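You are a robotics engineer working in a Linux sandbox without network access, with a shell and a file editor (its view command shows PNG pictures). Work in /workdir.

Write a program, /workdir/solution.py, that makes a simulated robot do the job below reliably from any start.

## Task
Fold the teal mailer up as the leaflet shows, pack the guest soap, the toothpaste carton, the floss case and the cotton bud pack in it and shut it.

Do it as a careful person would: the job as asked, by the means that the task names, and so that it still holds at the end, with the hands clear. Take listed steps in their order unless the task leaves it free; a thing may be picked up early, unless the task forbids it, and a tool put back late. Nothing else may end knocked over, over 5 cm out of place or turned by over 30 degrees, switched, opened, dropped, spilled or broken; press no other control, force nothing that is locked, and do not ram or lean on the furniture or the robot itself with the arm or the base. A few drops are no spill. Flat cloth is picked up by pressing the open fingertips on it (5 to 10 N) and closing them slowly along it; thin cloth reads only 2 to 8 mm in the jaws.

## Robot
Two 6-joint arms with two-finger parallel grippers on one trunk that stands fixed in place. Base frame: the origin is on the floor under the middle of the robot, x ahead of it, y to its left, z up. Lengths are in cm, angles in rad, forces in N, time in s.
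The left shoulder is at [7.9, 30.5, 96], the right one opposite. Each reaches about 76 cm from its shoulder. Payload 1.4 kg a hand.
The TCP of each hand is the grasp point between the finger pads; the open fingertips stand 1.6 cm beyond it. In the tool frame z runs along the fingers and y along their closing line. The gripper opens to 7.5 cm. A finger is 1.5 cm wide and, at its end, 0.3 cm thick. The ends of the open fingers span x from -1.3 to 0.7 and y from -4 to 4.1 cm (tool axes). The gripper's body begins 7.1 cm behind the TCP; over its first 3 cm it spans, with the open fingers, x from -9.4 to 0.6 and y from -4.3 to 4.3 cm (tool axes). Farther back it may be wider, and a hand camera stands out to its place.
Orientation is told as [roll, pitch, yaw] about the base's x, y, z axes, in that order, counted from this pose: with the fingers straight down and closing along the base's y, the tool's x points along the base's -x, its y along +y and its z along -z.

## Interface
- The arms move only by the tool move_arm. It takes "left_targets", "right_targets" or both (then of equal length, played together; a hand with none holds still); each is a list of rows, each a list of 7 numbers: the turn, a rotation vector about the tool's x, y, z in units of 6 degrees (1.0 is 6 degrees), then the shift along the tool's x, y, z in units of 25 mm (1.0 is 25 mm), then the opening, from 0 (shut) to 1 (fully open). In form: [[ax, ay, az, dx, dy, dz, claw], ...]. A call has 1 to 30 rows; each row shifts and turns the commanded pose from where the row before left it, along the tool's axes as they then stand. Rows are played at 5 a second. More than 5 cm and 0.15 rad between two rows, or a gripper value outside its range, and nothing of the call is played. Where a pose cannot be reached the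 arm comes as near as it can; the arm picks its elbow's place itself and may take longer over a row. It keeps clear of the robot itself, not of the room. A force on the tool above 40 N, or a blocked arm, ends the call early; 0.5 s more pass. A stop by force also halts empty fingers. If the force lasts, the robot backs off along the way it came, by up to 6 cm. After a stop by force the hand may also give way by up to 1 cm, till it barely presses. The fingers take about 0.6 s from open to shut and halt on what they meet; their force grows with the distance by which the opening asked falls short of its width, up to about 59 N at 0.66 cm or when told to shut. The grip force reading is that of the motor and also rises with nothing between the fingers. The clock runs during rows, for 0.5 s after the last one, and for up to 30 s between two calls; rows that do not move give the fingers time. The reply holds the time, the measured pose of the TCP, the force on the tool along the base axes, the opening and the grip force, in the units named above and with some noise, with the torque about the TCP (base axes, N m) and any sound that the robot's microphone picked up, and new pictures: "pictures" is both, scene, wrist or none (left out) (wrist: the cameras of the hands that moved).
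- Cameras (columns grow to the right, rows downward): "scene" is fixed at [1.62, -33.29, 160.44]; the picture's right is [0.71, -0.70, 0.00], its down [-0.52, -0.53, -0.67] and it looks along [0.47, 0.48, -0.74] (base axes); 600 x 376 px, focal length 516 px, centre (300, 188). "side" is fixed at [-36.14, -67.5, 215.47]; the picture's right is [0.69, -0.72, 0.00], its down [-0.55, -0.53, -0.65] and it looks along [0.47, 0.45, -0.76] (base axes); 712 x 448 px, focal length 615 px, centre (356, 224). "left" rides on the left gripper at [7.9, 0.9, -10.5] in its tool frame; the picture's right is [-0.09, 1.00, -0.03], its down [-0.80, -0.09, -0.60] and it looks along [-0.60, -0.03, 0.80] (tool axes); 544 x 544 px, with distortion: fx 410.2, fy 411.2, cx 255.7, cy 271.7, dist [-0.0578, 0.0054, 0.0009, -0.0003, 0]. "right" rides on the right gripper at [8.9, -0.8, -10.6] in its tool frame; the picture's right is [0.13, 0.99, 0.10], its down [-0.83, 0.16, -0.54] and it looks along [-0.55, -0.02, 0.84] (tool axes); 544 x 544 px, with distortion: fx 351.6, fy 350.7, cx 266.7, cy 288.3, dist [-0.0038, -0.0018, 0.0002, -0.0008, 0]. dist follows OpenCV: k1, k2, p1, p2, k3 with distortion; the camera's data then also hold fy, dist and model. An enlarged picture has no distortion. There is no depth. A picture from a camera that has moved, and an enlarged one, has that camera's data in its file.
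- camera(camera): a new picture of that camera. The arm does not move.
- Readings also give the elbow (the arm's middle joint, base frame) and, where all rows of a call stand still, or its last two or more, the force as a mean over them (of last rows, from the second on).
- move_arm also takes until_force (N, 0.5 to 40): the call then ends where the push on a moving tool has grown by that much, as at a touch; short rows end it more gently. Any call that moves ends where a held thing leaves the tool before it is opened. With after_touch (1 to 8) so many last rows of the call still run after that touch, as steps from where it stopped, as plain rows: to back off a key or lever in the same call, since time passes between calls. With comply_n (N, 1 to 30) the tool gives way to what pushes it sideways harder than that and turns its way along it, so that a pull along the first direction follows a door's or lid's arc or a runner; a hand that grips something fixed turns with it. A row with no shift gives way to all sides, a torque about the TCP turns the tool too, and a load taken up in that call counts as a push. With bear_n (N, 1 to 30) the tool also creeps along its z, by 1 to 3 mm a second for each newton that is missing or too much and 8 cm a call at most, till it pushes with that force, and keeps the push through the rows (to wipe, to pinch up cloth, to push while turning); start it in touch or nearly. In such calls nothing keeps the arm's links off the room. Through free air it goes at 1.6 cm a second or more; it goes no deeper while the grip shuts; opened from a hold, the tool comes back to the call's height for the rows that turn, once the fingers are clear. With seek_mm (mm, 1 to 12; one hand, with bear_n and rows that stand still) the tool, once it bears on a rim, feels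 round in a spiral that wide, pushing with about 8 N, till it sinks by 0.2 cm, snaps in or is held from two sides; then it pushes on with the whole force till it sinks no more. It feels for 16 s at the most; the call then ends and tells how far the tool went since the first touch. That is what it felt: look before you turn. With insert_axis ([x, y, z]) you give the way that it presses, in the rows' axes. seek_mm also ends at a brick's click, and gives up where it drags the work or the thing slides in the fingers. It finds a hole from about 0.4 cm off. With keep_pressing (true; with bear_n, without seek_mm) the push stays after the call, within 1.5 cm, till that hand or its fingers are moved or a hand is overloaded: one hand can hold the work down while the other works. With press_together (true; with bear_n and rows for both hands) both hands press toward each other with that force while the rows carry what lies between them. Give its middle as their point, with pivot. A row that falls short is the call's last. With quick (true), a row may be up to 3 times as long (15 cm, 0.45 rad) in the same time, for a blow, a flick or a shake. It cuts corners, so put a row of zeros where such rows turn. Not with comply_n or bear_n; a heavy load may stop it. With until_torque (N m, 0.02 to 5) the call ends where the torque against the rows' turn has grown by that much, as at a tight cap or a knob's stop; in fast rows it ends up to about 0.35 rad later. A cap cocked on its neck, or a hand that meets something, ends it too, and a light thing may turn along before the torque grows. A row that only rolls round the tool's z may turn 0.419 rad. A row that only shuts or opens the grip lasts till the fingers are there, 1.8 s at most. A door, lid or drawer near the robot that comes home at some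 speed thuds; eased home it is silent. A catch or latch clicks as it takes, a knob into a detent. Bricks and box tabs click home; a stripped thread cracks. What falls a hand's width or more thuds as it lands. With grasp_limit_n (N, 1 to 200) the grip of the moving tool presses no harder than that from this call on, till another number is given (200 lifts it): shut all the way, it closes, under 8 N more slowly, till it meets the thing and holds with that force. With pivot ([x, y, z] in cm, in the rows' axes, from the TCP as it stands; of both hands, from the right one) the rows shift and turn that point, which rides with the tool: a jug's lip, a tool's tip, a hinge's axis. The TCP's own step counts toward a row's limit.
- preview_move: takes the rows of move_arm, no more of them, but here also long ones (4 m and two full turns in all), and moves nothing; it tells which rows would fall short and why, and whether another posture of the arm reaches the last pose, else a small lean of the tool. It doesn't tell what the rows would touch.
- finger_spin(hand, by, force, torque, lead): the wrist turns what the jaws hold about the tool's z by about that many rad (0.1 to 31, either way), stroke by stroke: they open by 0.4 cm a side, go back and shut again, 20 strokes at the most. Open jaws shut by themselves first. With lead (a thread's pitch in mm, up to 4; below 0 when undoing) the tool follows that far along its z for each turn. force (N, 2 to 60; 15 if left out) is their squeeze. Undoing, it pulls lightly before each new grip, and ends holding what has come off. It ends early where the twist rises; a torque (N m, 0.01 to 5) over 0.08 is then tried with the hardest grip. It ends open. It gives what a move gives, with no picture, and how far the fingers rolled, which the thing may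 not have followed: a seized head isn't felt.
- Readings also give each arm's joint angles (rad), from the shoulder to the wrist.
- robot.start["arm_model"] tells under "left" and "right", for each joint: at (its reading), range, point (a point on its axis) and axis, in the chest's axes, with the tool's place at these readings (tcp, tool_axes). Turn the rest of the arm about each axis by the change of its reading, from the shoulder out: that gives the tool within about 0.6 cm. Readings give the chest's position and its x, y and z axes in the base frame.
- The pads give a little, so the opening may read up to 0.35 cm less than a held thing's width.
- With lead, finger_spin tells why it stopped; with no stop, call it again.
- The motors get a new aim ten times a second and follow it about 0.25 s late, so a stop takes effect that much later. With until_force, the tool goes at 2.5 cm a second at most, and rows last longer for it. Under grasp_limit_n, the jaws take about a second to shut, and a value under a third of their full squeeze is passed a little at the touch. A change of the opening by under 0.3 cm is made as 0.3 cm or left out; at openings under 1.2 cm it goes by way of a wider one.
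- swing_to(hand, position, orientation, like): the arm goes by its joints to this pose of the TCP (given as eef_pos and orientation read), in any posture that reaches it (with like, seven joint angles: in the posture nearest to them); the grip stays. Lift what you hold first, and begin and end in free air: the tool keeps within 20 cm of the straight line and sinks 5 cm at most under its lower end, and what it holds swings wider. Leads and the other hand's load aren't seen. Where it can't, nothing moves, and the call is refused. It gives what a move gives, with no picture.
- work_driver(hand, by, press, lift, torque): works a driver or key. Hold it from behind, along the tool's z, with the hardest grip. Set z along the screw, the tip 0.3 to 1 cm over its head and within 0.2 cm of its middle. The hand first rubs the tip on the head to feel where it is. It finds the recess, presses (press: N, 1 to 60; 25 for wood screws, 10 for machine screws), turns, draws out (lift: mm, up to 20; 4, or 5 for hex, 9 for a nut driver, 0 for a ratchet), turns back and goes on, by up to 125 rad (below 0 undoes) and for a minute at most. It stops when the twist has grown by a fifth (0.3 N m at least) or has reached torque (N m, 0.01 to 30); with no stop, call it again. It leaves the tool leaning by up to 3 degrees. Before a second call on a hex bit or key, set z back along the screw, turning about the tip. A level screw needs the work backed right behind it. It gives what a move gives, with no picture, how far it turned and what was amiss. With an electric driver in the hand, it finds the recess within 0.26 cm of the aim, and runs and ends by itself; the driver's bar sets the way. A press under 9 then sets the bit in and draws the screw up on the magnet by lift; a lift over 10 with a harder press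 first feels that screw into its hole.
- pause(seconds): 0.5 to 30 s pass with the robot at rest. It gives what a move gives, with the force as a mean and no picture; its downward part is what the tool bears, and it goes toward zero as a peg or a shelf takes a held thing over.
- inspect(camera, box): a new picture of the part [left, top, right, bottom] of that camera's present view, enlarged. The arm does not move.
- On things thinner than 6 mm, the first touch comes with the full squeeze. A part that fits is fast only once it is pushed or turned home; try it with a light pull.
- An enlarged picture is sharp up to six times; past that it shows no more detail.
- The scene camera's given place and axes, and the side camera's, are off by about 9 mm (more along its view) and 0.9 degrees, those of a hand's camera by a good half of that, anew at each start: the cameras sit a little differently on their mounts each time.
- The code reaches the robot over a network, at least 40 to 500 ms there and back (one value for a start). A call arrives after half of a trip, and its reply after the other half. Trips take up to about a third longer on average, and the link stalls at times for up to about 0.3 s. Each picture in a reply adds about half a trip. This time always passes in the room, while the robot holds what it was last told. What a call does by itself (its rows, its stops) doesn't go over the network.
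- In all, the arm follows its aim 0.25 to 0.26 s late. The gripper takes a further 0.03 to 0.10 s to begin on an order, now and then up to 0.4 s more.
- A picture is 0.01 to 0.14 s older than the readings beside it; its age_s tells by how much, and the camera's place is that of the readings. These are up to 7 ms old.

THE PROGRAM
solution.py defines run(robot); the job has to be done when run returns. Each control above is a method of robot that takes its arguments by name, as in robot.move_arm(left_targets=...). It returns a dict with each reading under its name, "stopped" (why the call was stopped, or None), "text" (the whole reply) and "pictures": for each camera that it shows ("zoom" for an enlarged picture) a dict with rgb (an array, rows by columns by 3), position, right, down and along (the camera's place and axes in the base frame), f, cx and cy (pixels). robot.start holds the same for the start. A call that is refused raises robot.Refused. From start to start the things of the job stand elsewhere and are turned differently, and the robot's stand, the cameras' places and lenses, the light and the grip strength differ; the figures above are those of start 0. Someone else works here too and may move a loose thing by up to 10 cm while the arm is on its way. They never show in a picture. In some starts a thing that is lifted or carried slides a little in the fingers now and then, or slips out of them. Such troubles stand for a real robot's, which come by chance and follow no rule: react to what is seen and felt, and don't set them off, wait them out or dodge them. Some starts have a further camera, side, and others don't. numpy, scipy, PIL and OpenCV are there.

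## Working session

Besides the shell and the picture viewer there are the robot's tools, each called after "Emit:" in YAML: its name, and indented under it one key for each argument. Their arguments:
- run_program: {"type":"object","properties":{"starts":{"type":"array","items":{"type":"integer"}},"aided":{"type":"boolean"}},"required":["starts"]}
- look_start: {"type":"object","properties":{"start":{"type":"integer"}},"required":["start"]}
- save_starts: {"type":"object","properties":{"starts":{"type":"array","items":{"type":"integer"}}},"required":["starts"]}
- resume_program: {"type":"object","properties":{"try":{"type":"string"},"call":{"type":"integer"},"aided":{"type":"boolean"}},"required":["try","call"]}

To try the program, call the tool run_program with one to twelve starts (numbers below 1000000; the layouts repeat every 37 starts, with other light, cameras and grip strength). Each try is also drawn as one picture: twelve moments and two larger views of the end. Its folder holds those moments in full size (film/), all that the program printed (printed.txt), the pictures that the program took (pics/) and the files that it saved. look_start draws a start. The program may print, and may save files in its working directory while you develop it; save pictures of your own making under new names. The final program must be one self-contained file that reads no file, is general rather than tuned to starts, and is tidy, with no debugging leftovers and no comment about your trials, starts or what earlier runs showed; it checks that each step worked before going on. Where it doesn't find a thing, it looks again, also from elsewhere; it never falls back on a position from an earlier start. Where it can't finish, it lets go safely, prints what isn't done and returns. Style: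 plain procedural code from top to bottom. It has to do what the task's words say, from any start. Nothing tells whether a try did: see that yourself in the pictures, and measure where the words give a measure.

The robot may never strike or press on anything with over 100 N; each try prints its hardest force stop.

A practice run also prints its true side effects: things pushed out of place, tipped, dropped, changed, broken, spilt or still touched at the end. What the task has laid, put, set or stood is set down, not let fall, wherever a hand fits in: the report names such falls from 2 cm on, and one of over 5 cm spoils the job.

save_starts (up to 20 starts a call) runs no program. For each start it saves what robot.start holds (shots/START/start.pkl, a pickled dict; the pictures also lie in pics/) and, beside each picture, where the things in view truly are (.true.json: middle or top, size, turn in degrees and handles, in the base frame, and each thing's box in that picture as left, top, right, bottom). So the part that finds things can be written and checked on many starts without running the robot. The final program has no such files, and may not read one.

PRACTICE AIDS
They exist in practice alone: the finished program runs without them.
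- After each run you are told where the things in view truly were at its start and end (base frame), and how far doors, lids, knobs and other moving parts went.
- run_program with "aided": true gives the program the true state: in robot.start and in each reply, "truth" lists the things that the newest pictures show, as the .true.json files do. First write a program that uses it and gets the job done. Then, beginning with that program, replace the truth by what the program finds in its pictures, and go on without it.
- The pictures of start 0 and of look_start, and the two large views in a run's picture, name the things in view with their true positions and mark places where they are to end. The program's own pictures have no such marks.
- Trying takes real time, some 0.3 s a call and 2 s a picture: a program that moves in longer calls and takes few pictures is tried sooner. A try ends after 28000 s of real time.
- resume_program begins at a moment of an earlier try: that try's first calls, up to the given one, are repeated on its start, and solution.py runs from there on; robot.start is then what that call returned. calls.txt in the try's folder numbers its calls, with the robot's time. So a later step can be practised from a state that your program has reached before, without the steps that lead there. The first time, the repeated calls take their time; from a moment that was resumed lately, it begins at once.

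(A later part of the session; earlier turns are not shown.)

```bash
cd /workdir && cat src/55_room.py src/60_calib.py
```

```text
# ---------------------------------------------------------------- keeping clear

FINGER_CUTS = [(1.6, -0.7, 0.22), (-1.0, -3.1, 0.65), (-3.5, -5.5, 1.55), (-5.3, -9.4, 2.3)]  # z, back edge, thickness
BODY_BALLS = np.array([(x, y, -8.0, 1.5) for x in (-8.1, -4.4, -0.7) for y in (-3.1, 0, 3.1)] + [(-4.4, 0, z, 3.1) for z in (-11, -14, -17)]
                      + [(x, 0, -12.6, 0.8) for x in (0, 2, 4, 6)] + [(9.0, 0, -11.8, 2.0)])
WRIST_BALLS = np.array([(3.5, 0, 0, 3.2), (7.0, 0, 0, 3.5), (6.5, 0, -2.5, 2.9), (0.5, 1.2, -5.5, 3.6), (0.5, -1.2, -5.5, 3.6)])
ROOMY = (3, 3, 2, 0, 2)  # gaps that a hand in free air keeps


def finger_balls():
    z = np.array([1.45, 0.7, -0.2, -1.2, -2.4, -3.7, -5.2])
    back, thick = (np.interp(-z, [-cut[0] for cut in FINGER_CUTS], [cut[i] for cut in FINGER_CUTS]) for i in (1, 2))
    return np.array([(x, t / 2, h, t / 2) for h, b, t in zip(z, back, thick)
                     for x in np.linspace(b + t / 2, 0.55 - t / 2, 2 + int(-b / 2))])


FINGER_BALLS = finger_balls()


def arm_balls(hand, q, opening, ideal=False):
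    """Balls (x, y, z, radius) that fill an arm; those of the fingers come first."""
    arm = S.arm[hand]
    error = 0 * arm.error if ideal else arm.error
    T, axes, points = chain(arm, q + error[6:12])
    finger = FINGER_BALLS + (0, 3.75 * opening, 0, 0)
    gripper = np.vstack([finger, finger * (1, -1, 1, 1), BODY_BALLS])
    wrist, out = apply(T, (-4.4, 0, -16.6)), axes[4] * arm.side
    down = unit(wrist - points[3] - out * (out @ (wrist - points[3])))
    links = [(*(a + t * (b - a)), 3.8) for a, b in ((points[3], points[2]), (points[2], points[1])) for t in np.linspace(0, 1, 6)]
    balls = np.vstack([np.c_[apply(T, gripper[:, :3]), gripper[:, 3]],
                       np.c_[WRIST_BALLS[:, :3] @ np.array([out, cross(down, out), down]) + wrist, WRIST_BALLS[:, 3]], links])
    balls[:, :3] = apply(mount(arm, error), balls[:, :3])
    return balls


def panel_gaps(balls, poses):
    """For each panel, how far the nearest of some balls is from it."""
    gaps = {}
    for name, T in poses.items():
        p, outline = (balls[:, :3] - T[:3, 3]) @ T[:3, :3], PANELS[name].outline
        beside = np.maximum(0, np.maximum(outline.min(0) - p[:, :2], p[:, :2] - outline.max(0)))
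        gaps[name] = (np.sqrt((beside ** 2).sum(1) + p[:, 2] ** 2) - balls[:, 3]).min() - HALF
    return gaps


def ball_gap(a, b):
    return (np.linalg.norm(a[:, None, :3] - b[None, :, :3], axis=2) - a[:, None, 3] - b[None, :, 3]).min()


def other(hand):
    return HANDS[hand == "left"]


def standing_balls(hand):
    """The balls of an arm where it is, and where it is aimed."""
    if hand not in S.balls:
        S.balls[hand] = np.vstack([arm_balls(hand, q, S.arm[hand].grip) for q in (motor_angles(hand), S.arm[hand].aim_joints)])
    return S.balls[hand]


def body_gap(hand, q, opening):
    """How far the robot takes an arm to be from the plate that the arms stand on, and from the arms' feet."""
    x, y, z, radius = arm_balls(hand, q, opening, ideal=True)[:-6].T
    plate = np.array([x - 16.4, np.abs(y) - 43, z - 85.8])
    foot = np.sqrt((x - 6) ** 2 + (np.abs(y) - 30.5) ** 2 + np.maximum(z - 101, 0) ** 2) - 6.5
    return (np.minimum(np.linalg.norm(np.maximum(plate, 0), axis=0) + np.minimum(plate.max(0), 0), foot) - radius).min()


def gaps(hand, q, opening):
    """How far an arm is from the mailer, the other arm, the things on the table, the leaflet and the robot's body."""
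    balls = arm_balls(hand, q, opening)
    near = balls[:-6]
    return np.array([min(panel_gaps(near, panel_poses(S.box, S.angles)).values()),
                     ball_gap(balls, standing_balls(other(hand))),
                     (near[:, 2] - near[:, 3]).min() - S.table - 2.5,
                     (np.maximum(62 - near[:, 0], near[:, 2] - S.table - 34) - near[:, 3]).min(),
                     body_gap(hand, q, opening)])


def free_way(hand, begin, end, opening, need):
    count = 2 + int(np.abs((end - begin) * (45, 45, 35, 25, 20, 13)).max() / 2.5)
    return all((gaps(hand, begin + (end - begin) * t, opening) >= need).all()
               for t in sorted(np.linspace(0, 1, count + 1)[1:-1], key=lambda t: abs(t - 0.5)))


def travel(hand, goal, grip=None, rest=0):
    """Move a hand to motor angles on a way that is clear of everything."""
    arm, rng = S.arm[hand], np.random.default_rng(0)
    begin, opening = arm.aim_joints, arm.grip if grip is None else grip
    wide = max(opening, arm.grip)
    need = np.minimum((2, 4, 2, 2, 2.5), np.minimum(gaps(hand, begin, wide), gaps(hand, goal, wide)) - 0.3)
    ways = [[goal]]
    for spread in np.repeat([0.15, 0.3, 0.5], 40):
        lifted = [np.clip(q + rng.normal((-0.4 * spread, -spread, 0, 0, 0, 0), spread), *(arm.limits + (0.05, -0.05)).T) for q in (begin, goal)]
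        ways += [[(lifted[0] + lifted[1]) / 2, goal], lifted + [goal]]
    for way in ways:
        if all(q[2] > 0.45 and (gaps(hand, q, wide) >= need).all() for q in way[:-1]) and all(
                free_way(hand, a, b, wide, need) for a, b in zip([begin] + way, way)):
            track = [q for a, b in zip([begin] + way, way) for q in joint_track(arm, a, b)] + [goal] * rest
            play({hand: [(q, opening) for q in track]})
            return
    raise Failed(f"there is no clear way for the {hand} arm")


def fits(hand, target, opening=1.0, need=(-9, 3.0, -9, -99, 1.2)):
    """Whether an arm reaches a pose and keeps some gaps there."""
    q, room = posture(hand, target)
    return room > 0.04 and (gaps(hand, q, opening) >= need).all()


def reach(hand, target, grip=None, back=5.0):
    """Bring a hand to a pose; it comes the last centimetres along its fingers."""
    before = target @ pose(p=(0, 0, -back))
    if not fits(hand, before, S.arm[hand].grip if grip is None else grip, (-0.5, 0.5, -9, -99, 0)):
        raise Failed(f"the {hand} hand cannot get to {np.round(target[:3, 3], 1)}")
    travel(hand, posture(hand, before)[0], grip, rest=2 * (back == 0))
    if back:
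        go(hand, target, pace=1.5)


def withdraw(hand, back=5.0, grip=None):
    """Draw a hand back along its fingers, as far as the arm allows."""
    arm, T = S.arm[hand], where(hand)
    while back > 0 and solve(arm, T @ pose(p=(0, 0, -back)), arm.aim_joints)[1] < 0:
        back -= 1
    go(hand, T @ pose(p=(0, 0, -max(back, 0))), pace=1.5, grip=grip)


def let_go(hand, opening=0.4, back=6.0):
    go(hand, where(hand))
    set_grip(hand, opening, grasp_limit_n=200)
    withdraw(hand, back)


def park_joints(hand):
    side = S.arm[hand].side
    return posture(hand, tool((13, 50 * side, 93), 75 * side))[0]


def park(*hands):
    """Take the hands out of the way; one that holds the mailer down goes last."""
    for hand in sorted(hands, key=is_pinning):
        if is_pinning(hand):
            unpin()
        if np.abs(park_joints(hand) - S.arm[hand].aim_joints).max() > 0.1:
            travel(hand, park_joints(hand))
        if hand in S.adrift:
            renew_aim(hand)


# ---------------------------------------------------------------- the flat blank as a calibration target

ROUGH_HEIGHT = 74.0


def shift_scores(image, inside, outside, shifts):
    return (sample(image, inside[None] + shifts[:, None]) - sample(image, outside[None] + shifts[:, None])).sum(1)


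def fit_blank(picture, camera, blocked, search):
    """Pose of a camera in the flat blank's frame, refined from a guess that may be some pixels off, and its covariance."""
    r, g, _ = cv2.split(smooth(picture["rgb"], 0.7))
    teal, along = teal_mask(picture["rgb"]), np.cross(UP, BLANK_OUT)
    if (teal & ~blocked).sum() < 800:
        return None
    level = np.median((g - r)[teal])
    if search:
        vote = cv2.GaussianBlur(np.where(blocked, 0, np.where(teal, 1, -1)).astype(np.float32), (0, 0), 2)
        shifts = np.array([(a, b) for a in range(-search, search + 1, 4) for b in range(-search, search + 1, 4)])
        guesses = []
        for roll in (-6, -3, 0, 3, 6):
            rolled = camera @ pose(turn(UP, roll))
            uv, n = edge_normals(picture, rolled, BLANK[::2], along[::2], BLANK_OUT[::2])
            scores = shift_scores(vote, uv - 7 * n, uv + 7 * n, shifts)
            du, dv = shifts[scores.argmax()] / picture["f"]
            guesses.append((scores.max(), rolled @ pose(rot([dv, -du, 0]))))
        camera = max(guesses, key=lambda guess: guess[0])[1]
    guess, prior = camera, np.diag([0.3] * 3 + [120.0] * 3)
    for reach in (16, 12, 8, 6, 4, 3, 3):
        uv, n = edge_normals(picture, camera, BLANK, along, BLANK_OUT)
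        found, fall = find_steps(g - r, uv, n, reach)
        seen = ~hidden(blocked, found) & (apply(inv(camera), BLANK)[:, 2] > 3)
        k = seen & (fall > 0.2 * level)
        if k.sum() < 40:
            return None
        for _ in range(3):
            miss = np.sum((project(picture, camera, BLANK[k]) - found[k]) * n[k], 1)
            J = np.array([np.sum((project(picture, camera @ nudge(e), BLANK[k]) - found[k]) * n[k], 1) - miss
                          for e in np.eye(6) * 1e-4]).T / 1e-4
            weight = 1 / (1 + (5 * miss / reach) ** 2)
            information = J.T @ (J * weight[:, None]) + prior
            camera = camera @ nudge(-np.linalg.solve(information, J.T @ (weight * miss) + prior @ offset(inv(guess) @ camera)))
    good = (np.abs(miss) < 0.8).sum()
    if good < 40 or good < 0.55 * seen.sum():
        return None
    return camera, 0.5 * np.linalg.inv(information), good


def top_view(picture, camera, image, height, corner, size, cell):
    """An image of a camera as it lies on a level plane; x runs along the rows, y along the columns."""
    x, y = np.meshgrid(corner[0] + cell * np.arange(size[0]), corner[1] + cell * np.arange(size[1]), indexing="ij")
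    uv = project(picture, camera, np.stack([x, y, np.full_like(x, height)], -1)).astype(np.float32)
    return cv2.remap(image, uv[..., 0], uv[..., 1], cv2.INTER_LINEAR)


def search_blank(picture, camera, blocked):
    """Rough pose of the flat blank in a picture."""
    cell, corner, half, height = 0.6, np.array([-20.0, -85.0]), 56, S.table + HALF
    vote = top_view(picture, camera, np.float32(np.where(teal_mask(picture["rgb"]), 1, -0.6) * ~blocked), height, corner, (230, 284), cell)
    best = -np.inf, None
    for yaw in range(0, 360, 3):
        shape = np.zeros((2 * half + 1, 2 * half + 1), np.uint8)
        for panel in PANELS.values():
            cv2.fillPoly(shape, [np.round((panel.outline @ turn(UP, yaw)[:2, :2].T)[:, ::-1] / cell + half).astype(np.int32)], 1)
        halo = cv2.dilate(shape, np.ones((9, 9), np.uint8))
        scores = cv2.matchTemplate(vote, 2.0 * shape.astype(np.float32) - halo, cv2.TM_CCORR)
        if scores.max() > best[0]:
            x, y = corner + cell * (np.array(np.unravel_index(scores.argmax(), scores.shape)) + half)
            best = scores.max(), upright(x, y, height, yaw)
    return best[1]


def finger_edges():
    """Points on the open fingertips' outline as the hand's camera sees it, with the edges' directions."""
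    points, along, outward = [], [], []
    for s in (1, -1):
        corners = np.array([(0.55, s * 4.39, -1.0), (0.55, s * 3.97, 1.6), (0.55, s * 3.75, 1.6), (-0.7, s * 3.75, 1.6), (-3.1, s * 3.75, -1.0)])
        for a, b, out, places in zip(corners, corners[1:], ((0, s, 0), (1, 0, 1), (0, -s, 0), (0, -s, 0)),
                                     (np.linspace(0.3, 0.92, 8), np.linspace(0.25, 0.65, 5), np.linspace(0.25, 0.85, 5), np.linspace(0.1, 0.6, 4))):
            points += [a + t * (b - a) for t in places]
            along += [unit(b - a)] * len(places)
            outward += [unit(out)] * len(places)
    return np.array(points), np.array(along), np.array(outward)


def find_fingertips(arm, pictures):
    """Match the open fingertips' outline, which stays dark in all of a hand's pictures."""
    gray = smooth(np.max([p["rgb"].max(2) for p in pictures], 0), 0.6)
    points, along, outward = finger_edges()
    uv, normals = edge_normals(pictures[0], arm.seat, points, along, outward)
    shifts = np.array([(a, b) for a in range(-45, 46) for b in range(-45, 46)], float)
    dark = -np.log(np.minimum(gray, 2.2 * np.median(sample(gray, uv + (0, 70) - 12 * normals))) + 5)
    found, fall = np.zeros_like(uv), np.zeros(len(uv))
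    for finger in (points[:, 1] > 0, points[:, 1] < 0):
        u, n = uv[finger], normals[finger]
        shift = shifts[shift_scores(dark, u - 2 * n, u + 2 * n, shifts).argmax()]
        found[finger], fall[finger] = find_steps(-gray, u + shift, n, 3)
    arm.tips = points[fall > 4], found[fall > 4], normals[fall > 4]


def arm_misfit(arm, error, places):
    """How badly a set of errors explains what the hand's camera saw."""
    seat = arm.seat @ nudge(error[16:])
    misfit = [(error - ERROR_MEAN) / ERROR_SPREAD]
    for view in arm.views:
        predicted = inv(places[view.place]) @ true_pose(arm, view.joints, error, view.load) @ seat
        misfit.append(view.weight @ offset(inv(view.camera) @ predicted))
    if arm.tips is not None:
        points, found, normals = arm.tips
        misfit.append(np.sum((project(arm.lens, seat, points) - found) * normals, 1))
    return np.concatenate(misfit)


def calibrate():
    """Fit both arms' errors, the table's height and each place at which the blank was seen."""
    count, size = len(S.places), len(ERROR_MEAN)
    before = np.array([(T[0, 3], T[1, 3], yaw_of(T)) for T in S.places])

    def unpack(x):
        return [upright(a, b, x[-1], yaw) for a, b, yaw in x[2 * size:-1].reshape(count, 3)]

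    def misfit(x):
        places = unpack(x)
        return np.concatenate([arm_misfit(S.arm[hand], x[i * size:(i + 1) * size], places) for i, hand in enumerate(HANDS)]
                              + [(x[2 * size:-1] - before.ravel()) / 5, [(x[-1] - ROUGH_HEIGHT) / 1.0]])

    x = np.concatenate([S.arm[hand].error for hand in HANDS] + [before.ravel(), [S.places[-1][2, 3]]])
    scale = np.concatenate([ERROR_SPREAD, ERROR_SPREAD, np.ones(3 * count + 1)])
    for robust in (False, True):
        x = least_squares(misfit, x, x_scale=scale, loss="soft_l1" if robust else "linear", f_scale=2.0, max_nfev=5).x
    for i, hand in enumerate(HANDS):
        S.arm[hand].error = x[i * size:(i + 1) * size]
    S.places = unpack(x)
    S.box, S.table = S.places[-1], x[-1] - HALF
    for fixed in S.fixed.values():
        if fixed.in_blank is not None:
            fixed.pose = S.places[fixed.place] @ fixed.in_blank


def hand_camera(hand):
    arm = S.arm[hand]
    return where(hand) @ arm.seat @ nudge(arm.error[16:])


def shoot(name):
    return call("camera", camera=name)["pictures"][name]


def view_blank(hand, search):
    """Take a picture of the flat blank with a hand's camera and keep what it tells of the arm."""
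    arm, picture = S.arm[hand], shoot(hand)
    blocked = cover(picture, arm.seat, hand_hulls(width(hand)), 16)
    fit = fit_blank(picture, inv(S.places[-1]) @ hand_camera(hand), blocked, search)
    if fit is not None:
        joints = motor_angles(hand)
        covariance = fit[1] + np.diag([0.06 ** 2] * 3 + [math.radians(0.12) ** 2] * 3)
        arm.views.append(SimpleNamespace(camera=fit[0], weight=np.linalg.cholesky(np.linalg.inv(covariance)).T,
                                         joints=joints, load=gravity_load(arm, joints), place=len(S.places) - 1))
    return picture


def vantage(hand, target, distance, facing=0.0, lean=None):
    """A tool pose from which the hand's camera has a place in the clear part of its picture."""
    radius, bearing = from_shoulder(hand, target)
    lean = np.interp(radius, (25, 70), (-10, 30)) if lean is None else lean
    R = tool(target, bearing + facing, lean, bearing)[:3, :3]
    return placed(R, target - distance * (R @ unit([-0.35, 0, 0.94])), S.arm[hand].seat[:3, 3])


def find_blank():
    """Find the flat blank from above the table's middle and in the fixed cameras."""
    for x, y in ((45, 8), (45, 28), (60, 15)):
        found = []
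        for name in (*HANDS, *S.fixed):
            if name in HANDS:
                swing({name: posture(name, vantage(name, np.array([x, y * S.arm[name].side, S.table]), 48, lean=12))[0]}, {name: 1.0}, rest=2)
            picture, camera = shoot(name), camera_of(name)[1]
            blocked = robot_mask(name, picture, camera)
            guess = search_blank(picture, camera, blocked)
            fit = fit_blank(picture, inv(guess) @ camera, blocked, 12 * (name in HANDS))
            if fit is not None:
                found.append((fit[2] * (1 if name in HANDS else 2), guess))
            if name in HANDS:
                swing({name: park_joints(name)})
        if found and max(count for count, _ in found) > 150:
            S.box = max(found, key=lambda f: f[0])[1]
            return
    raise Failed("the flat mailer is not to be seen")


def view_blank_fixed(name):
    """Learn from the flat blank how a fixed camera truly stands."""
    fixed, picture = S.fixed[name], shoot(name)
    fit = fit_blank(picture, inv(S.box) @ fixed.pose, robot_mask(name, picture, fixed.pose), 36)
    if fit is not None:
        fixed.pose = S.box @ fit[0]
        view = take_view(name, apply(S.box, (0, 6, 0)), 27)
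        closer = fit_blank(view.lens, inv(S.box) @ view.camera, view.blocked > 0, 0)
        fixed.in_blank, fixed.place = fit[0] if closer is None else closer[0] @ inv(view.camera) @ fixed.pose, len(S.places) - 1


def viewing_postures(hand, count, rng):
    """Varied postures from which a hand's camera sees much of the blank."""
    arm, centre, candidates = S.arm[hand], apply(S.box, (0, 6, 0)), []
    bearing = from_shoulder(hand, centre)[1]
    border_points = apply(S.box, BLANK[::4])
    for _ in range(1500):
        R = tool((0, 0, 0), bearing + rng.uniform(-95, 95), rng.uniform(0, 50), bearing + rng.uniform(-110, 110))[:3, :3]
        eye = centre + np.r_[rng.uniform(-9, 9, 2), 0] - rng.uniform(26, 46) * (R @ unit([-0.35, 0, 0.94]))
        T = pose(R, eye - R @ arm.seat[:3, 3])
        uv = project(arm.lens, T @ arm.seat, border_points)
        visible = np.mean((uv.min(1) > 10) & (uv[:, 0] < 534) & (uv[:, 1] < 290))
        if T[2, 3] > centre[2] + 11 and 22 < T[0, 3] < 50 and T[1, 3] * arm.side > -12 and visible > 0.5 and fits(hand, T, 1.0, ROOMY):
            candidates.append(posture(hand, T)[0])
            if len(candidates) >= 8 * count:
                break
    chosen = []
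    while candidates and len(chosen) < count:
        known = chosen + [view.joints for view in arm.views] or [arm.aim_joints]
        chosen.append(candidates.pop(int(np.argmax([min(np.linalg.norm((q - k) * (2, 1, 1, 1, 1, 0.6)) for k in known) for q in candidates]))))
    ordered = [arm.aim_joints]
    while chosen:
        ordered.append(chosen.pop(int(np.argmin([np.abs(q - ordered[-1]).max() for q in chosen]))))
    return ordered[1:]


def survey(count):
    """Look at the flat blank from several postures of each arm, and calibrate the arms and cameras on it."""
    S.places.append(S.box)
    rng = np.random.default_rng(len(S.places))
    for hand in HANDS:
        arm, pictures = S.arm[hand], []
        for q in viewing_postures(hand, count, rng):
            with suppress(Failed):
                travel(hand, q, 1.0, rest=2)
                pictures.append(view_blank(hand, 24 if arm.tips is not None else 72))
        if arm.tips is None and pictures:
            find_fingertips(arm, pictures)
        park(hand)
    for name in S.fixed:
        view_blank_fixed(name)
    calibrate()


def begin(robot):
    start = robot.start
    S.robot, S.reply, S.balls, S.adrift, S.held, S.pin, S.clicks = robot, start, {}, set(), None, None, 0
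    S.arm = {hand: new_arm(start, hand) for hand in HANDS}
    for hand, arm in S.arm.items():
        arm.lens = start["pictures"][hand]
        arm.seat = inv(arm.aim) @ camera_pose(arm.lens)
    S.fixed = {name: SimpleNamespace(picture=picture, pose=camera_pose(picture), stated=camera_pose(picture), in_blank=None)
               for name, picture in start["pictures"].items() if name not in HANDS}
    S.places, S.table, S.table_tone, S.things = [], ROUGH_HEIGHT, {}, {}
    S.box, S.angles, S.loose, S.latched = None, dict.fromkeys(PANELS, 0.0), set(), set()
    swing({hand: park_joints(hand) for hand in HANDS}, dict.fromkeys(HANDS, 1.0))
```

```bash
cd /workdir && cat src/90_dev.py dev/cs.py dev/lk.py; ls runs | tail -30; nproc
```

```text
# ---------------------------------------------------------------- dev harness
import pickle, base64, zlib, traceback, os, time
np.set_printoptions(precision=2, suppress=True, linewidth=200)
DEV = SimpleNamespace(n=0, log=[], snaps={}, lines=[], truth={}, skip=None, stop=None, t0=time.time(), retries=[], pics=0)
SHORT = {'front wall': 'front', 'back wall': 'back', 'tuck flap': 'flap', 'lid': 'lid'}
for _s in ('left ', 'right '):
    SHORT.update({_s + a: _s + b for a, b in (('front ear', 'front ear'), ('back ear', 'back ear'), ('outer wall', 'outer'), ('wall top', 'rim'), ('inner wall', 'inner'), ('lid wing', 'wing'))})
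def note(*a): DEV.lines.append(' '.join(str(x) for x in a))
def _slim(o):
    if isinstance(o, dict): return {k: (np.broadcast_to(np.uint8(0), v.shape) if k == 'rgb' else _slim(v)) for k, v in o.items() if k != 'truth'}
    if isinstance(o, SimpleNamespace): return SimpleNamespace(**_slim(vars(o)))
    if isinstance(o, list): return [_slim(v) for v in o]
    return o
def state(): return zlib.compress(pickle.dumps(_slim({k: v for k, v in vars(S).items() if k != 'robot'})), 1)
def wrapped(f):
    g = globals()[f.__name__]
    return lambda *a, **k: f(g, *a, **k)
@wrapped
def call(real, name, **arguments):
    DEV.n += 1
    reply = real(name, **arguments)
    if "left_eef_pos" in reply:
        if reply['stopped'] or any('reach' in k for k in reply): note('  !!', DEV.n, reply['stopped'], [str(reply[k])[:200] for k in reply if 'reach' in k])
        if reply.get('heard'): note('  ~~', DEV.n, reply['heard'])
    DEV.truth.update({x['name']: x for x in reply.get('truth') or []})
    e = dict(n=DEV.n, name=name, reply=dict(reply), last={k: v for k, v in S.reply.items() if k != 'pictures'}, aim={h: a.aim_joints for h, a in S.arm.items()},
             by='>'.join(f.name for f in traceback.extract_stack()[:-2] if f.filename == call.__code__.co_filename and f.name not in ('<lambda>', 'run', 'insist', 'follow', 'play', 'counted')))
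    if reply.get('pictures'):
        e['state'] = state(); DEV.pics += 1
        e['reply']['pictures'] = {c: dict(p, rgb=None, png=cv2.imencode('.png', p['rgb'])[1]) for c, p in reply['pictures'].items()}
    DEV.log.append(e)
    return reply
def mark(tag):
    DEV.snaps[tag] = (DEV.n, state())
    note(f'== {tag}: call {DEV.n} t={S.reply["time_s"]}')
def brief(a): return ' '.join(f"{k.replace('right ', 'R').replace('left ', 'L').replace(' ear', 'E')}={v}" for k, v in a.items())
def true_angles(): return {SHORT[k[12:]]: x['now'] for k, x in DEV.truth.items() if 'now' in x}
@wrapped
def look(real, folded=None, **k):
    DEV.truth, n, before = {}, DEV.n, S.box
    real(folded, **k)
    m, a = DEV.truth.get('teal mailer'), true_angles()
    d = inv(before) @ S.box
    text = f'   look[{n + 1}-{DEV.n}] {DEV.fit} at {S.box[0, 3]:.1f},{S.box[1, 3]:.1f},{yaw_of(S.box):.0f} moved {d[0, 3]:.1f},{d[1, 3]:.1f},{yaw_of(d):.0f}'
    if m:
        e = S.box[:3, 3] - m['centre'] - S.gauge
        text += f' err {e[0]:.1f},{e[1]:.1f},{wrap(yaw_of(S.box) - m["yaw"]):.0f}' + (f' TILT {m["tilt"]}' if m['tilt'] else '')
    note(text, brief({p: f'{v:.0f}/{a[p]:.0f}' if p in a else f'{v:.0f}' for p, v in S.angles.items() if p in (folded or ()) or p in a and abs(a[p] - v) > 3.5 or p in S.loose and 0.01 < abs(v) < 13 and 'ear' not in p}))
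    DEV.log[-1]['look'] = dict(first=n + 1, folded=folded, options=k, box=S.box, angles=dict(S.angles), truth=DEV.truth)
@wrapped
def interpret(real, views, *a):
    fit = real(views, *a); DEV.fit = ''.join(v.name[:2] for v in views) + f' q{fit[0]:.2f}'
    return fit
def thing_error(name):
    T, x = S.things[name], DEV.truth.get(name)
    text = f'{name.split()[1]} {T[0, 3]:.1f},{T[1, 3]:.1f},{yaw_of(T):.0f}'
    if x: e = T[:3, 3] - x['centre'] - S.gauge; text += f' err {e[0]:.1f},{e[1]:.1f},{math.remainder(yaw_of(T) - x["yaw"], 90):.0f}' + (f' TILT {x["tilt"]}' if x.get('tilt') else '')
    return text
@wrapped
def sight_thing(real, hand, name):
    DEV.truth = {}; ok = real(hand, name); note(f'   sight[{DEV.n}]', ok, thing_error(name)); return ok
@wrapped
def find_things(real, names):
    DEV.truth = {}; real(names); note(f'   found[{DEV.n}]', ' | '.join(thing_error(n) for n in names))
@wrapped
def survey(real, count):
    if DEV.skip: return
    DEV.truth = {}; real(count); m = DEV.truth.get('teal mailer')
    S.gauge = S.box[:3, 3] - m['centre'] if m else np.zeros(3)
    note(f'   survey[{DEV.n}]', S.box[:3, 3], round(yaw_of(S.box), 1), m and m['yaw'], 'gauge', S.gauge, 'views', [len(a.views) for a in S.arm.values()], usable_cameras()[2:])
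@wrapped
def lead(real, hand, *a):
    real(hand, *a); peek('lead', hand)
@wrapped
def prise(real, *a):
    r = real(*a); note(f'   prise {r:.0f}'); return r
@wrapped
def press_on(real, hand, hinge, *a):
    real(hand, hinge, *a); note(f'   pressed to {pushed_angle(hand, hinge):.0f} r {polar(hinge, tip_of(hand))[0]:.1f}')
@wrapped
def begin(real, robot):
    if not RESUME: return real(robot)
    DEV.n, DEV.skip = RESUME[0], RESUME[2].split('#')[0]; vars(S).update(pickle.loads(zlib.decompress(base64.b64decode(RESUME[1])))); S.robot = robot
    if 'left_eef_pos' in robot.start: S.reply = robot.start
    S.balls = {}; vars(S).setdefault('adrift', set())
    if 'resumed' in globals(): resumed()
@wrapped
def look_around(real):
    if not DEV.skip: real()
class Stop(BaseException): pass
@wrapped
def insist(real, what, done, step, *arguments, **k):
    if DEV.skip and DEV.skip != what: return
    DEV.skip, count = None, [0]
    def counted(*a):
        count[0] += 1; mark(f'{what}#{count[0]}')
        if STOP and STOP in f'{what}#{count[0]}': raise Stop
        if count[0] > 1 and not any(w in what for w in ('straight', 'raise the lid', 'turn the')): DEV.retries.append(what)
        try: step(*a)
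        except Exception as e:
            note('  FAILED', DEV.n, repr(e), [f'{f.name}:{f.lineno}' for f in traceback.extract_tb(e.__traceback__) if f.name != '<lambda>'][1:]); raise
    real(what, done, counted, *arguments, **k)
@wrapped
def run(real, robot):
    try: real(robot)
    except Stop: pass
    except Exception: note(traceback.format_exc()[-1200:]); print(DEV.lines[-1][-300:])
    finally:
        print('calls', DEV.n, 'pics', DEV.pics, 'real', round(time.time() - DEV.t0), 'retries', DEV.retries)
        open('log.txt', 'w').write('\n'.join(DEV.lines) + '\n'); pickle.dump(DEV.log, open('log.pkl', 'wb')); pickle.dump(DEV.snaps, open('snaps.pkl', 'wb'))
def show(hand, tag=''):
    T, A = where(hand), aimed(hand); t = apply(T, TIP)
    note(f'   {tag} {hand[0]} tip', apply(inv(S.box), t) + [0, 0, HALF], 'lag', S.box[:3, :3].T @ (t - apply(A, TIP)), 'F', S.box[:3, :3].T @ S.reply[hand + '_ft_force'], 'w', width(hand))
def peek(tag='', cam='scene', at=(0, 3, 3), size=20):
    DEV.truth = {}; take_view(cam, apply(S.box, at), size); m = DEV.truth.get('teal mailer')
    note(f'   peek[{DEV.n}] {tag}', m and (m['centre'], m['yaw'], m['tilt']), brief({k: round(v) for k, v in true_angles().items() if abs(v - S.angles[k]) > 2}))
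def mt(x, y, z, facing, lean=0, toward=0, point=TIP):
    y0 = yaw_of(S.box); return tool(at(x, y, z), facing + y0, lean, toward + y0, point)
"""colour statistics of things in saved starts and logs"""
exec(open('/workdir/dev/tv.py').read().split("if __name")[0])
def true_things(e):
    out={}
    for x in e['reply'].get('truth') or []:
        if x['name'] in THINGS and not x.get('tilt'):
            c=np.array(x['centre'])+S.gauge; out[x['name']]=upright(c[0],c[1],c[2]-THINGS[x['name']][2]/2,x['yaw']+90*(x['size'][1]>x['size'][0]))
    return out
if __name__=='__main__':
  rows=[]
  for d in sorted(glob.glob('/workdir/runs/07[36]_*')):
    L=pickle.load(open(d+'/log.pkl','rb')); s=int(d.split('start')[1]); cnt=0
    for e in L:
        if 'state' not in e or not ('find_things' in e['by'] or 'sight_thing' in e['by']): continue
        cnt+='find_things' in e['by']
        if cnt>16 and 'find_things' in e['by']: continue
        v=view_of(e); F=np.dstack([v.red,v.blue,v.light]); tone=S.table_tone.get(v.name)
        regions={n:cover(v.lens,v.camera,[corners_of(n,T,-0.5)[:4]],0) for n,T in true_things(e).items()}
        if not S.latched: regions['teal']=cover(v.lens,v.camera,panel_hulls(S.box),0)
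        for n,m in regions.items():
            m=m&(v.blocked==0)
            if m.sum()>25: rows.append((s,v.name,n,e['n'],'sight' if 'find_things' not in e['by'] else 'find',np.median(F[m],0),tone))
        if v.name in HANDS: rows.append((s,v.name,'grey',e['n'],'',np.median(F[470:520,200:330].reshape(-1,3),0),tone))
  pickle.dump(rows,open('/tmp/cs.pkl','wb'))
"""lk.py RUN:n:name ...: picture and likeness"""
exec(open('/workdir/dev/cs.py').read().split("\nif __name")[0])
ims=[];lab=[];C={}
for a in sys.argv[1:]:
    r,n,name=a.split(':'); name=next(k for k in THINGS if name in k); L=C.get(r) or C.setdefault(r,pickle.load(open(f'/workdir/runs/{r}/log.pkl','rb')))
    e=next(e for e in L if e['n']>=int(n) and 'state' in e); v=view_of(e); T=true_things(e).get(name); im=bright(v)[...,::-1].copy()
    if 'sight' in e['by']: hide_behind_walls(v,S.things[name][:3,3])
    lk=cv2.cvtColor(((likeness(v,name)+1)*127).astype(np.uint8),cv2.COLOR_GRAY2RGB)
    c=np.clip(project(v.lens,v.camera,T[:3,3]) if T is not None else (270,200),130,np.array(im.shape[1::-1])-130).astype(int)
    ims.append(np.hstack([x[c[1]-130:c[1]+130,c[0]-130:c[0]+130] for x in (im,lk)])); lab.append(a[9:])
mont(ims,'/workdir/m.png',3,0.8,lab)
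061_start12
062_start12
063_start12
064_start12
065_start12
066_start12
067_start12
068_start12
069_start12
070_start12
071_start12
072_start12
073_start12
073_start13
073_start2
073_start7
074_start7
075_start12
076_start0
076_start1
076_start10
076_start11
076_start14
076_start16
076_start3
076_start4
076_start5
076_start6
076_start8
076_start9
2
```

```bash
cd /workdir && cat dev/tv.py dev/sim.py | cut -c1-260; time python3 dev/tt.py '07[36]_*'
```

```text
"""tv.py RUN [n ...]: replay looks; without n, statistics of all looks"""
exec(open('/workdir/dev/off.py').read()); import time
sys.path.insert(0,'/workdir'); from mont import mont
def restore(e):
    vars(S).update(pickle.loads(zlib.decompress(e['state']))); S.reply=e['last']; S.balls={}
def view_of(e):
    restore(e); (c,p),=e['reply']['pictures'].items(); p=dict(p,rgb=cv2.imdecode(p['png'],1))
    if c=='zoom': c=min(S.fixed,key=lambda k:np.linalg.norm(S.fixed[k].stated[:3,3]-p['position'])); cam=S.fixed[c].pose@inv(S.fixed[c].stated)@camera_pose(p)
    else: cam=camera_of(c)[1]
    return make_view(c,p,cam)
def bright(v):
    im=v.lens['rgb'].astype(np.float32); return np.clip(im*min(2.2,215/np.percentile(im,98)),0,255).astype(np.uint8)[...,::-1].copy()
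def draw(v,box,ang,im=None,col=(0,0,255)):
    if im is None: im=bright(v); im[v.blocked>0]//=2
    for u in edges_in(v,box,ang).uv: cv2.circle(im,(int(u[0]+.5),int(u[1]+.5)),1,col,-1)
    return im
def replay(L,e):
    global take_view
    k=e['look']; views=[]
    for x in L:
        if k['first']<=x['n']<=e['n'] and 'state' in x:
            v=view_of(x); take_view=lambda *a: v; views.append(mailer_view(v.name))
    DEV.truth=k['truth']; return views,interpret(views,k['folded'] or {},k['options'].get('moved',0)),true_angles()
def logof(r): return pickle.load(open(glob.glob(f'/workdir/runs/{r}*')[0]+'/log.pkl','rb'))
if __name__=='__main__':
    ims=[];lab=[]
    for a in sys.argv[1:]:
        run_,*ns=a.split(':'); L=logof(run_)
        for e in L:
            if 'look' not in e or ns and str(e['n']) not in ns: continue
            views,(q,box,ang),true=replay(L,e); m=DEV.truth.get('teal mailer')
            bad={k:f'{ang[k]:.0f}/{v:.0f}' for k,v in true.items() if abs(v-ang[k])>7 and 'inner' not in k and 'rim' not in k}
            err=m and np.r_[(box[:3,3]-m['centre']-S.gauge)[:2],wrap(yaw_of(box)-m['yaw'])]
            if ns or bad or q<0.35 or m and np.abs(err*(1,1,.3)).max()>0.55: print(run_,e['n'],''.join(v.name[:2] for v in views),f'q{q:.2f}',err,brief(bad))
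            if ns: ims+=[draw(v,box,ang) for v in views]; lab+=[f"{run_} {e['n']}"]*len(views)
    if ims: mont(ims,'/workdir/m.png',3,0.8,lab)
"""ideal-robot run of the whole job on saved starts"""
exec(open('/workdir/dev/lay.py').read().split("if __name__")[0])
import time
def call(name,**a):
    DEV.n+=1
    for h,arm in S.arm.items():
        T=chain(arm,arm.aim_joints)[0]; q=np.zeros(7); q[JOINTS]=arm.aim_joints; w=max(0.9,7.5*arm.grip)
        if S.held and S.held.hand==h: w=THINGS[S.held.name][1]
        for n,X in S.things.items():
            if np.linalg.norm(X[:3,3]-apply(aimed(h),TIP))<3 and arm.grip==0: w=THINGS[n][1]
        S.reply.update({h+'_eef_pos':T[:3,3],h+'_orientation':Rotation.from_matrix(T[:3,:3]@TOOL_DOWN).as_euler('xyz'),h+'_joint angles':q,h+'_gripper_width':w})
    S.reply['stopped']=None; S.balls={}; S.clicks=2
    for h in S.arm:
        if h+'_targets' in a and S.box is not None:
            g=gaps(h,S.arm[h].aim_joints,S.arm[h].grip); b=arm_balls(h,S.arm[h].aim_joints,S.arm[h].grip)
            if g[1]<1.0 or g[4]<-0.3: note('TIGHT',h,g,[f.name for f in traceback.extract_stack()[-6:-3]])
    return S.reply
def look(folded=None,moved=0,by=()):
    S.angles|=folded or {}
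    for h in by:
        if not stand_over(h,apply(S.box,(0,4,3)),38): note('NO VANTAGE',h)
def sight_thing(h,n): return True
def survey(c): pass
def peek(*a): pass
def show(*a): pass
def press_on(*a): pass
def prise(h,hi,l,p,top,c=1): return top+2
def look_around():
    m=TT['teal mailer']; S.box=upright(*m['centre'],m['yaw']); S.table=m['centre'][2]-HALF
    S.things={n:upright(*TT[n]['centre'][:2],S.table,TT[n]['yaw']+90*(TT[n]['size'][1]>TT[n]['size'][0])) for n in THINGS}
    keep=dict(S.reply); S.reply.update(ST0); map_table([make_view(c,f.picture,f.pose) for c,f in S.fixed.items()]+[make_view(h,S.arm[h].lens,camera_pose(S.arm[h].lens)) for h in HANDS]); S.reply=keep
    S.top|=(np.abs(MAP_X-46)<10)&(MAP_Y>-49)&(MAP_Y<58)
for s in map(int,sys.argv[1:]):
    st=pickle.load(open(f'/workdir/shots/{s}/start.pkl','rb')); ST0=dict(st); TT=things(s); DEV.lines=[]; DEV.n=0; DEV.retries=[]; t=time.time()
    if not all(n in TT for n in THINGS): print(s,'not all seen'); continue
    os.chdir('/tmp'); print('--- start',s,TT['teal mailer']['centre'],TT['teal mailer']['yaw']); run(SimpleNamespace(start=st,Refused=KeyboardInterrupt))
    print('   pushes',sum('straight' in l for l in DEV.lines),f'{time.time()-t:.0f}s'); print('\n'.join([l for l in DEV.lines if not l.startswith(('==','   prise'))][:6]))
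12 find  cotton -0.08 false -1.00  [0.2 4. ]
12 sight 109 floss 0.28 false 0.00  [0.4 0. ]
7 sight 571 guest -1.00 false 0.00  [9 0]
7 sight 616 guest 0.00 false 0.00  [ 0.5 12. ]
0 sight 72 toothpaste 0.38 false 0.00  [0.3 1. ]
0 sight 81 toothpaste -1.00 false 0.00  [9 0]
1 find  floss 0.39 false 0.00  [ 0.8 -1. ]
1 sight 85 floss 0.61 false 0.00  [1.1 0. ]
1 sight 549 floss 0.69 false 0.00  [1.2 1. ]
10 sight 237 floss 0.69 false 0.00  [ 1.1 -1. ]
14 sight 70 cotton -1.00 false 0.42 [29. 28.] [9 0]
16 sight 83 guest 0.28 false 0.00  [ 0.5 -0. ]
16 sight 92 guest 0.32 false 0.00  [0.7 0. ]
16 box 626 cotton 0.83 false 0.00  [ 1.7 -1. ]
3 find  floss -0.76 false -0.18  [0.1 1. ]
3 sight 95 floss -1.00 false 0.13 [ 75. -13.] [9 0]
4 find  floss 0.84 false 0.33 [79. -9.] [ 0.1 -0. ]
4 box 597 cotton 0.93 false 0.00  [1.6 0. ]
4 box 633 cotton 0.99 false 0.00  [1.4 1. ]
5 find  floss 0.66 false 0.28 [ 17. -67.] [0.3 4. ]
8 find  floss -1.00 false 0.38 [ 22. -71.] [9 0]
('box', 'cotton bud pack') 7 good [0.83 0.87 0.93] false [0. 0.]
('box', 'floss case') 6 good [0.69 0.71 0.76] false [0.06 0.11]
('box', 'guest soap') 5 good [0.8  0.82 0.87] false [0. 0.]
('box', 'toothpaste carton') 8 good [0.72 0.8  0.87] false [0. 0.]
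('find', 'cotton bud pack') 16 good [-0.08  0.62  0.79] false [0. 0.]
('find', 'floss case') 16 good [-1.   -0.18  0.67] false [0.3  0.38]
('find', 'guest soap') 16 good [0.44 0.63 0.78] false [0. 0.]
('find', 'toothpaste carton') 16 good [0.47 0.58 0.7 ] false [0. 0.]
('sight', 'cotton bud pack') 34 good [-1.    0.78  0.81] false [0.   0.42]
('sight', 'floss case') 34 good [-1.    0.51  0.69] false [0.   0.13]
('sight', 'guest soap') 38 good [-1.    0.55  0.76] false [0. 0.]
('sight', 'toothpaste carton') 32 good [-1.    0.5   0.71] false [0. 0.]
real	0m21.371s
user	0m21.308s
sys	0m0.256s
```

```bash
cd /workdir && sed -i 's/im=bright(v)\[...,::-1\].copy()/im=bright(v)/' dev/lk.py && python3 dev/lk.py 076_start0:72:tooth 076_start0:81:tooth 076_start14:70:cotton 076_start16:83:soap 076_start3:95:floss 073_start12:109:floss 073_start7:616:soap 076_start4:597:cotton 076_start1:549:floss
```

```text
(no output)
```

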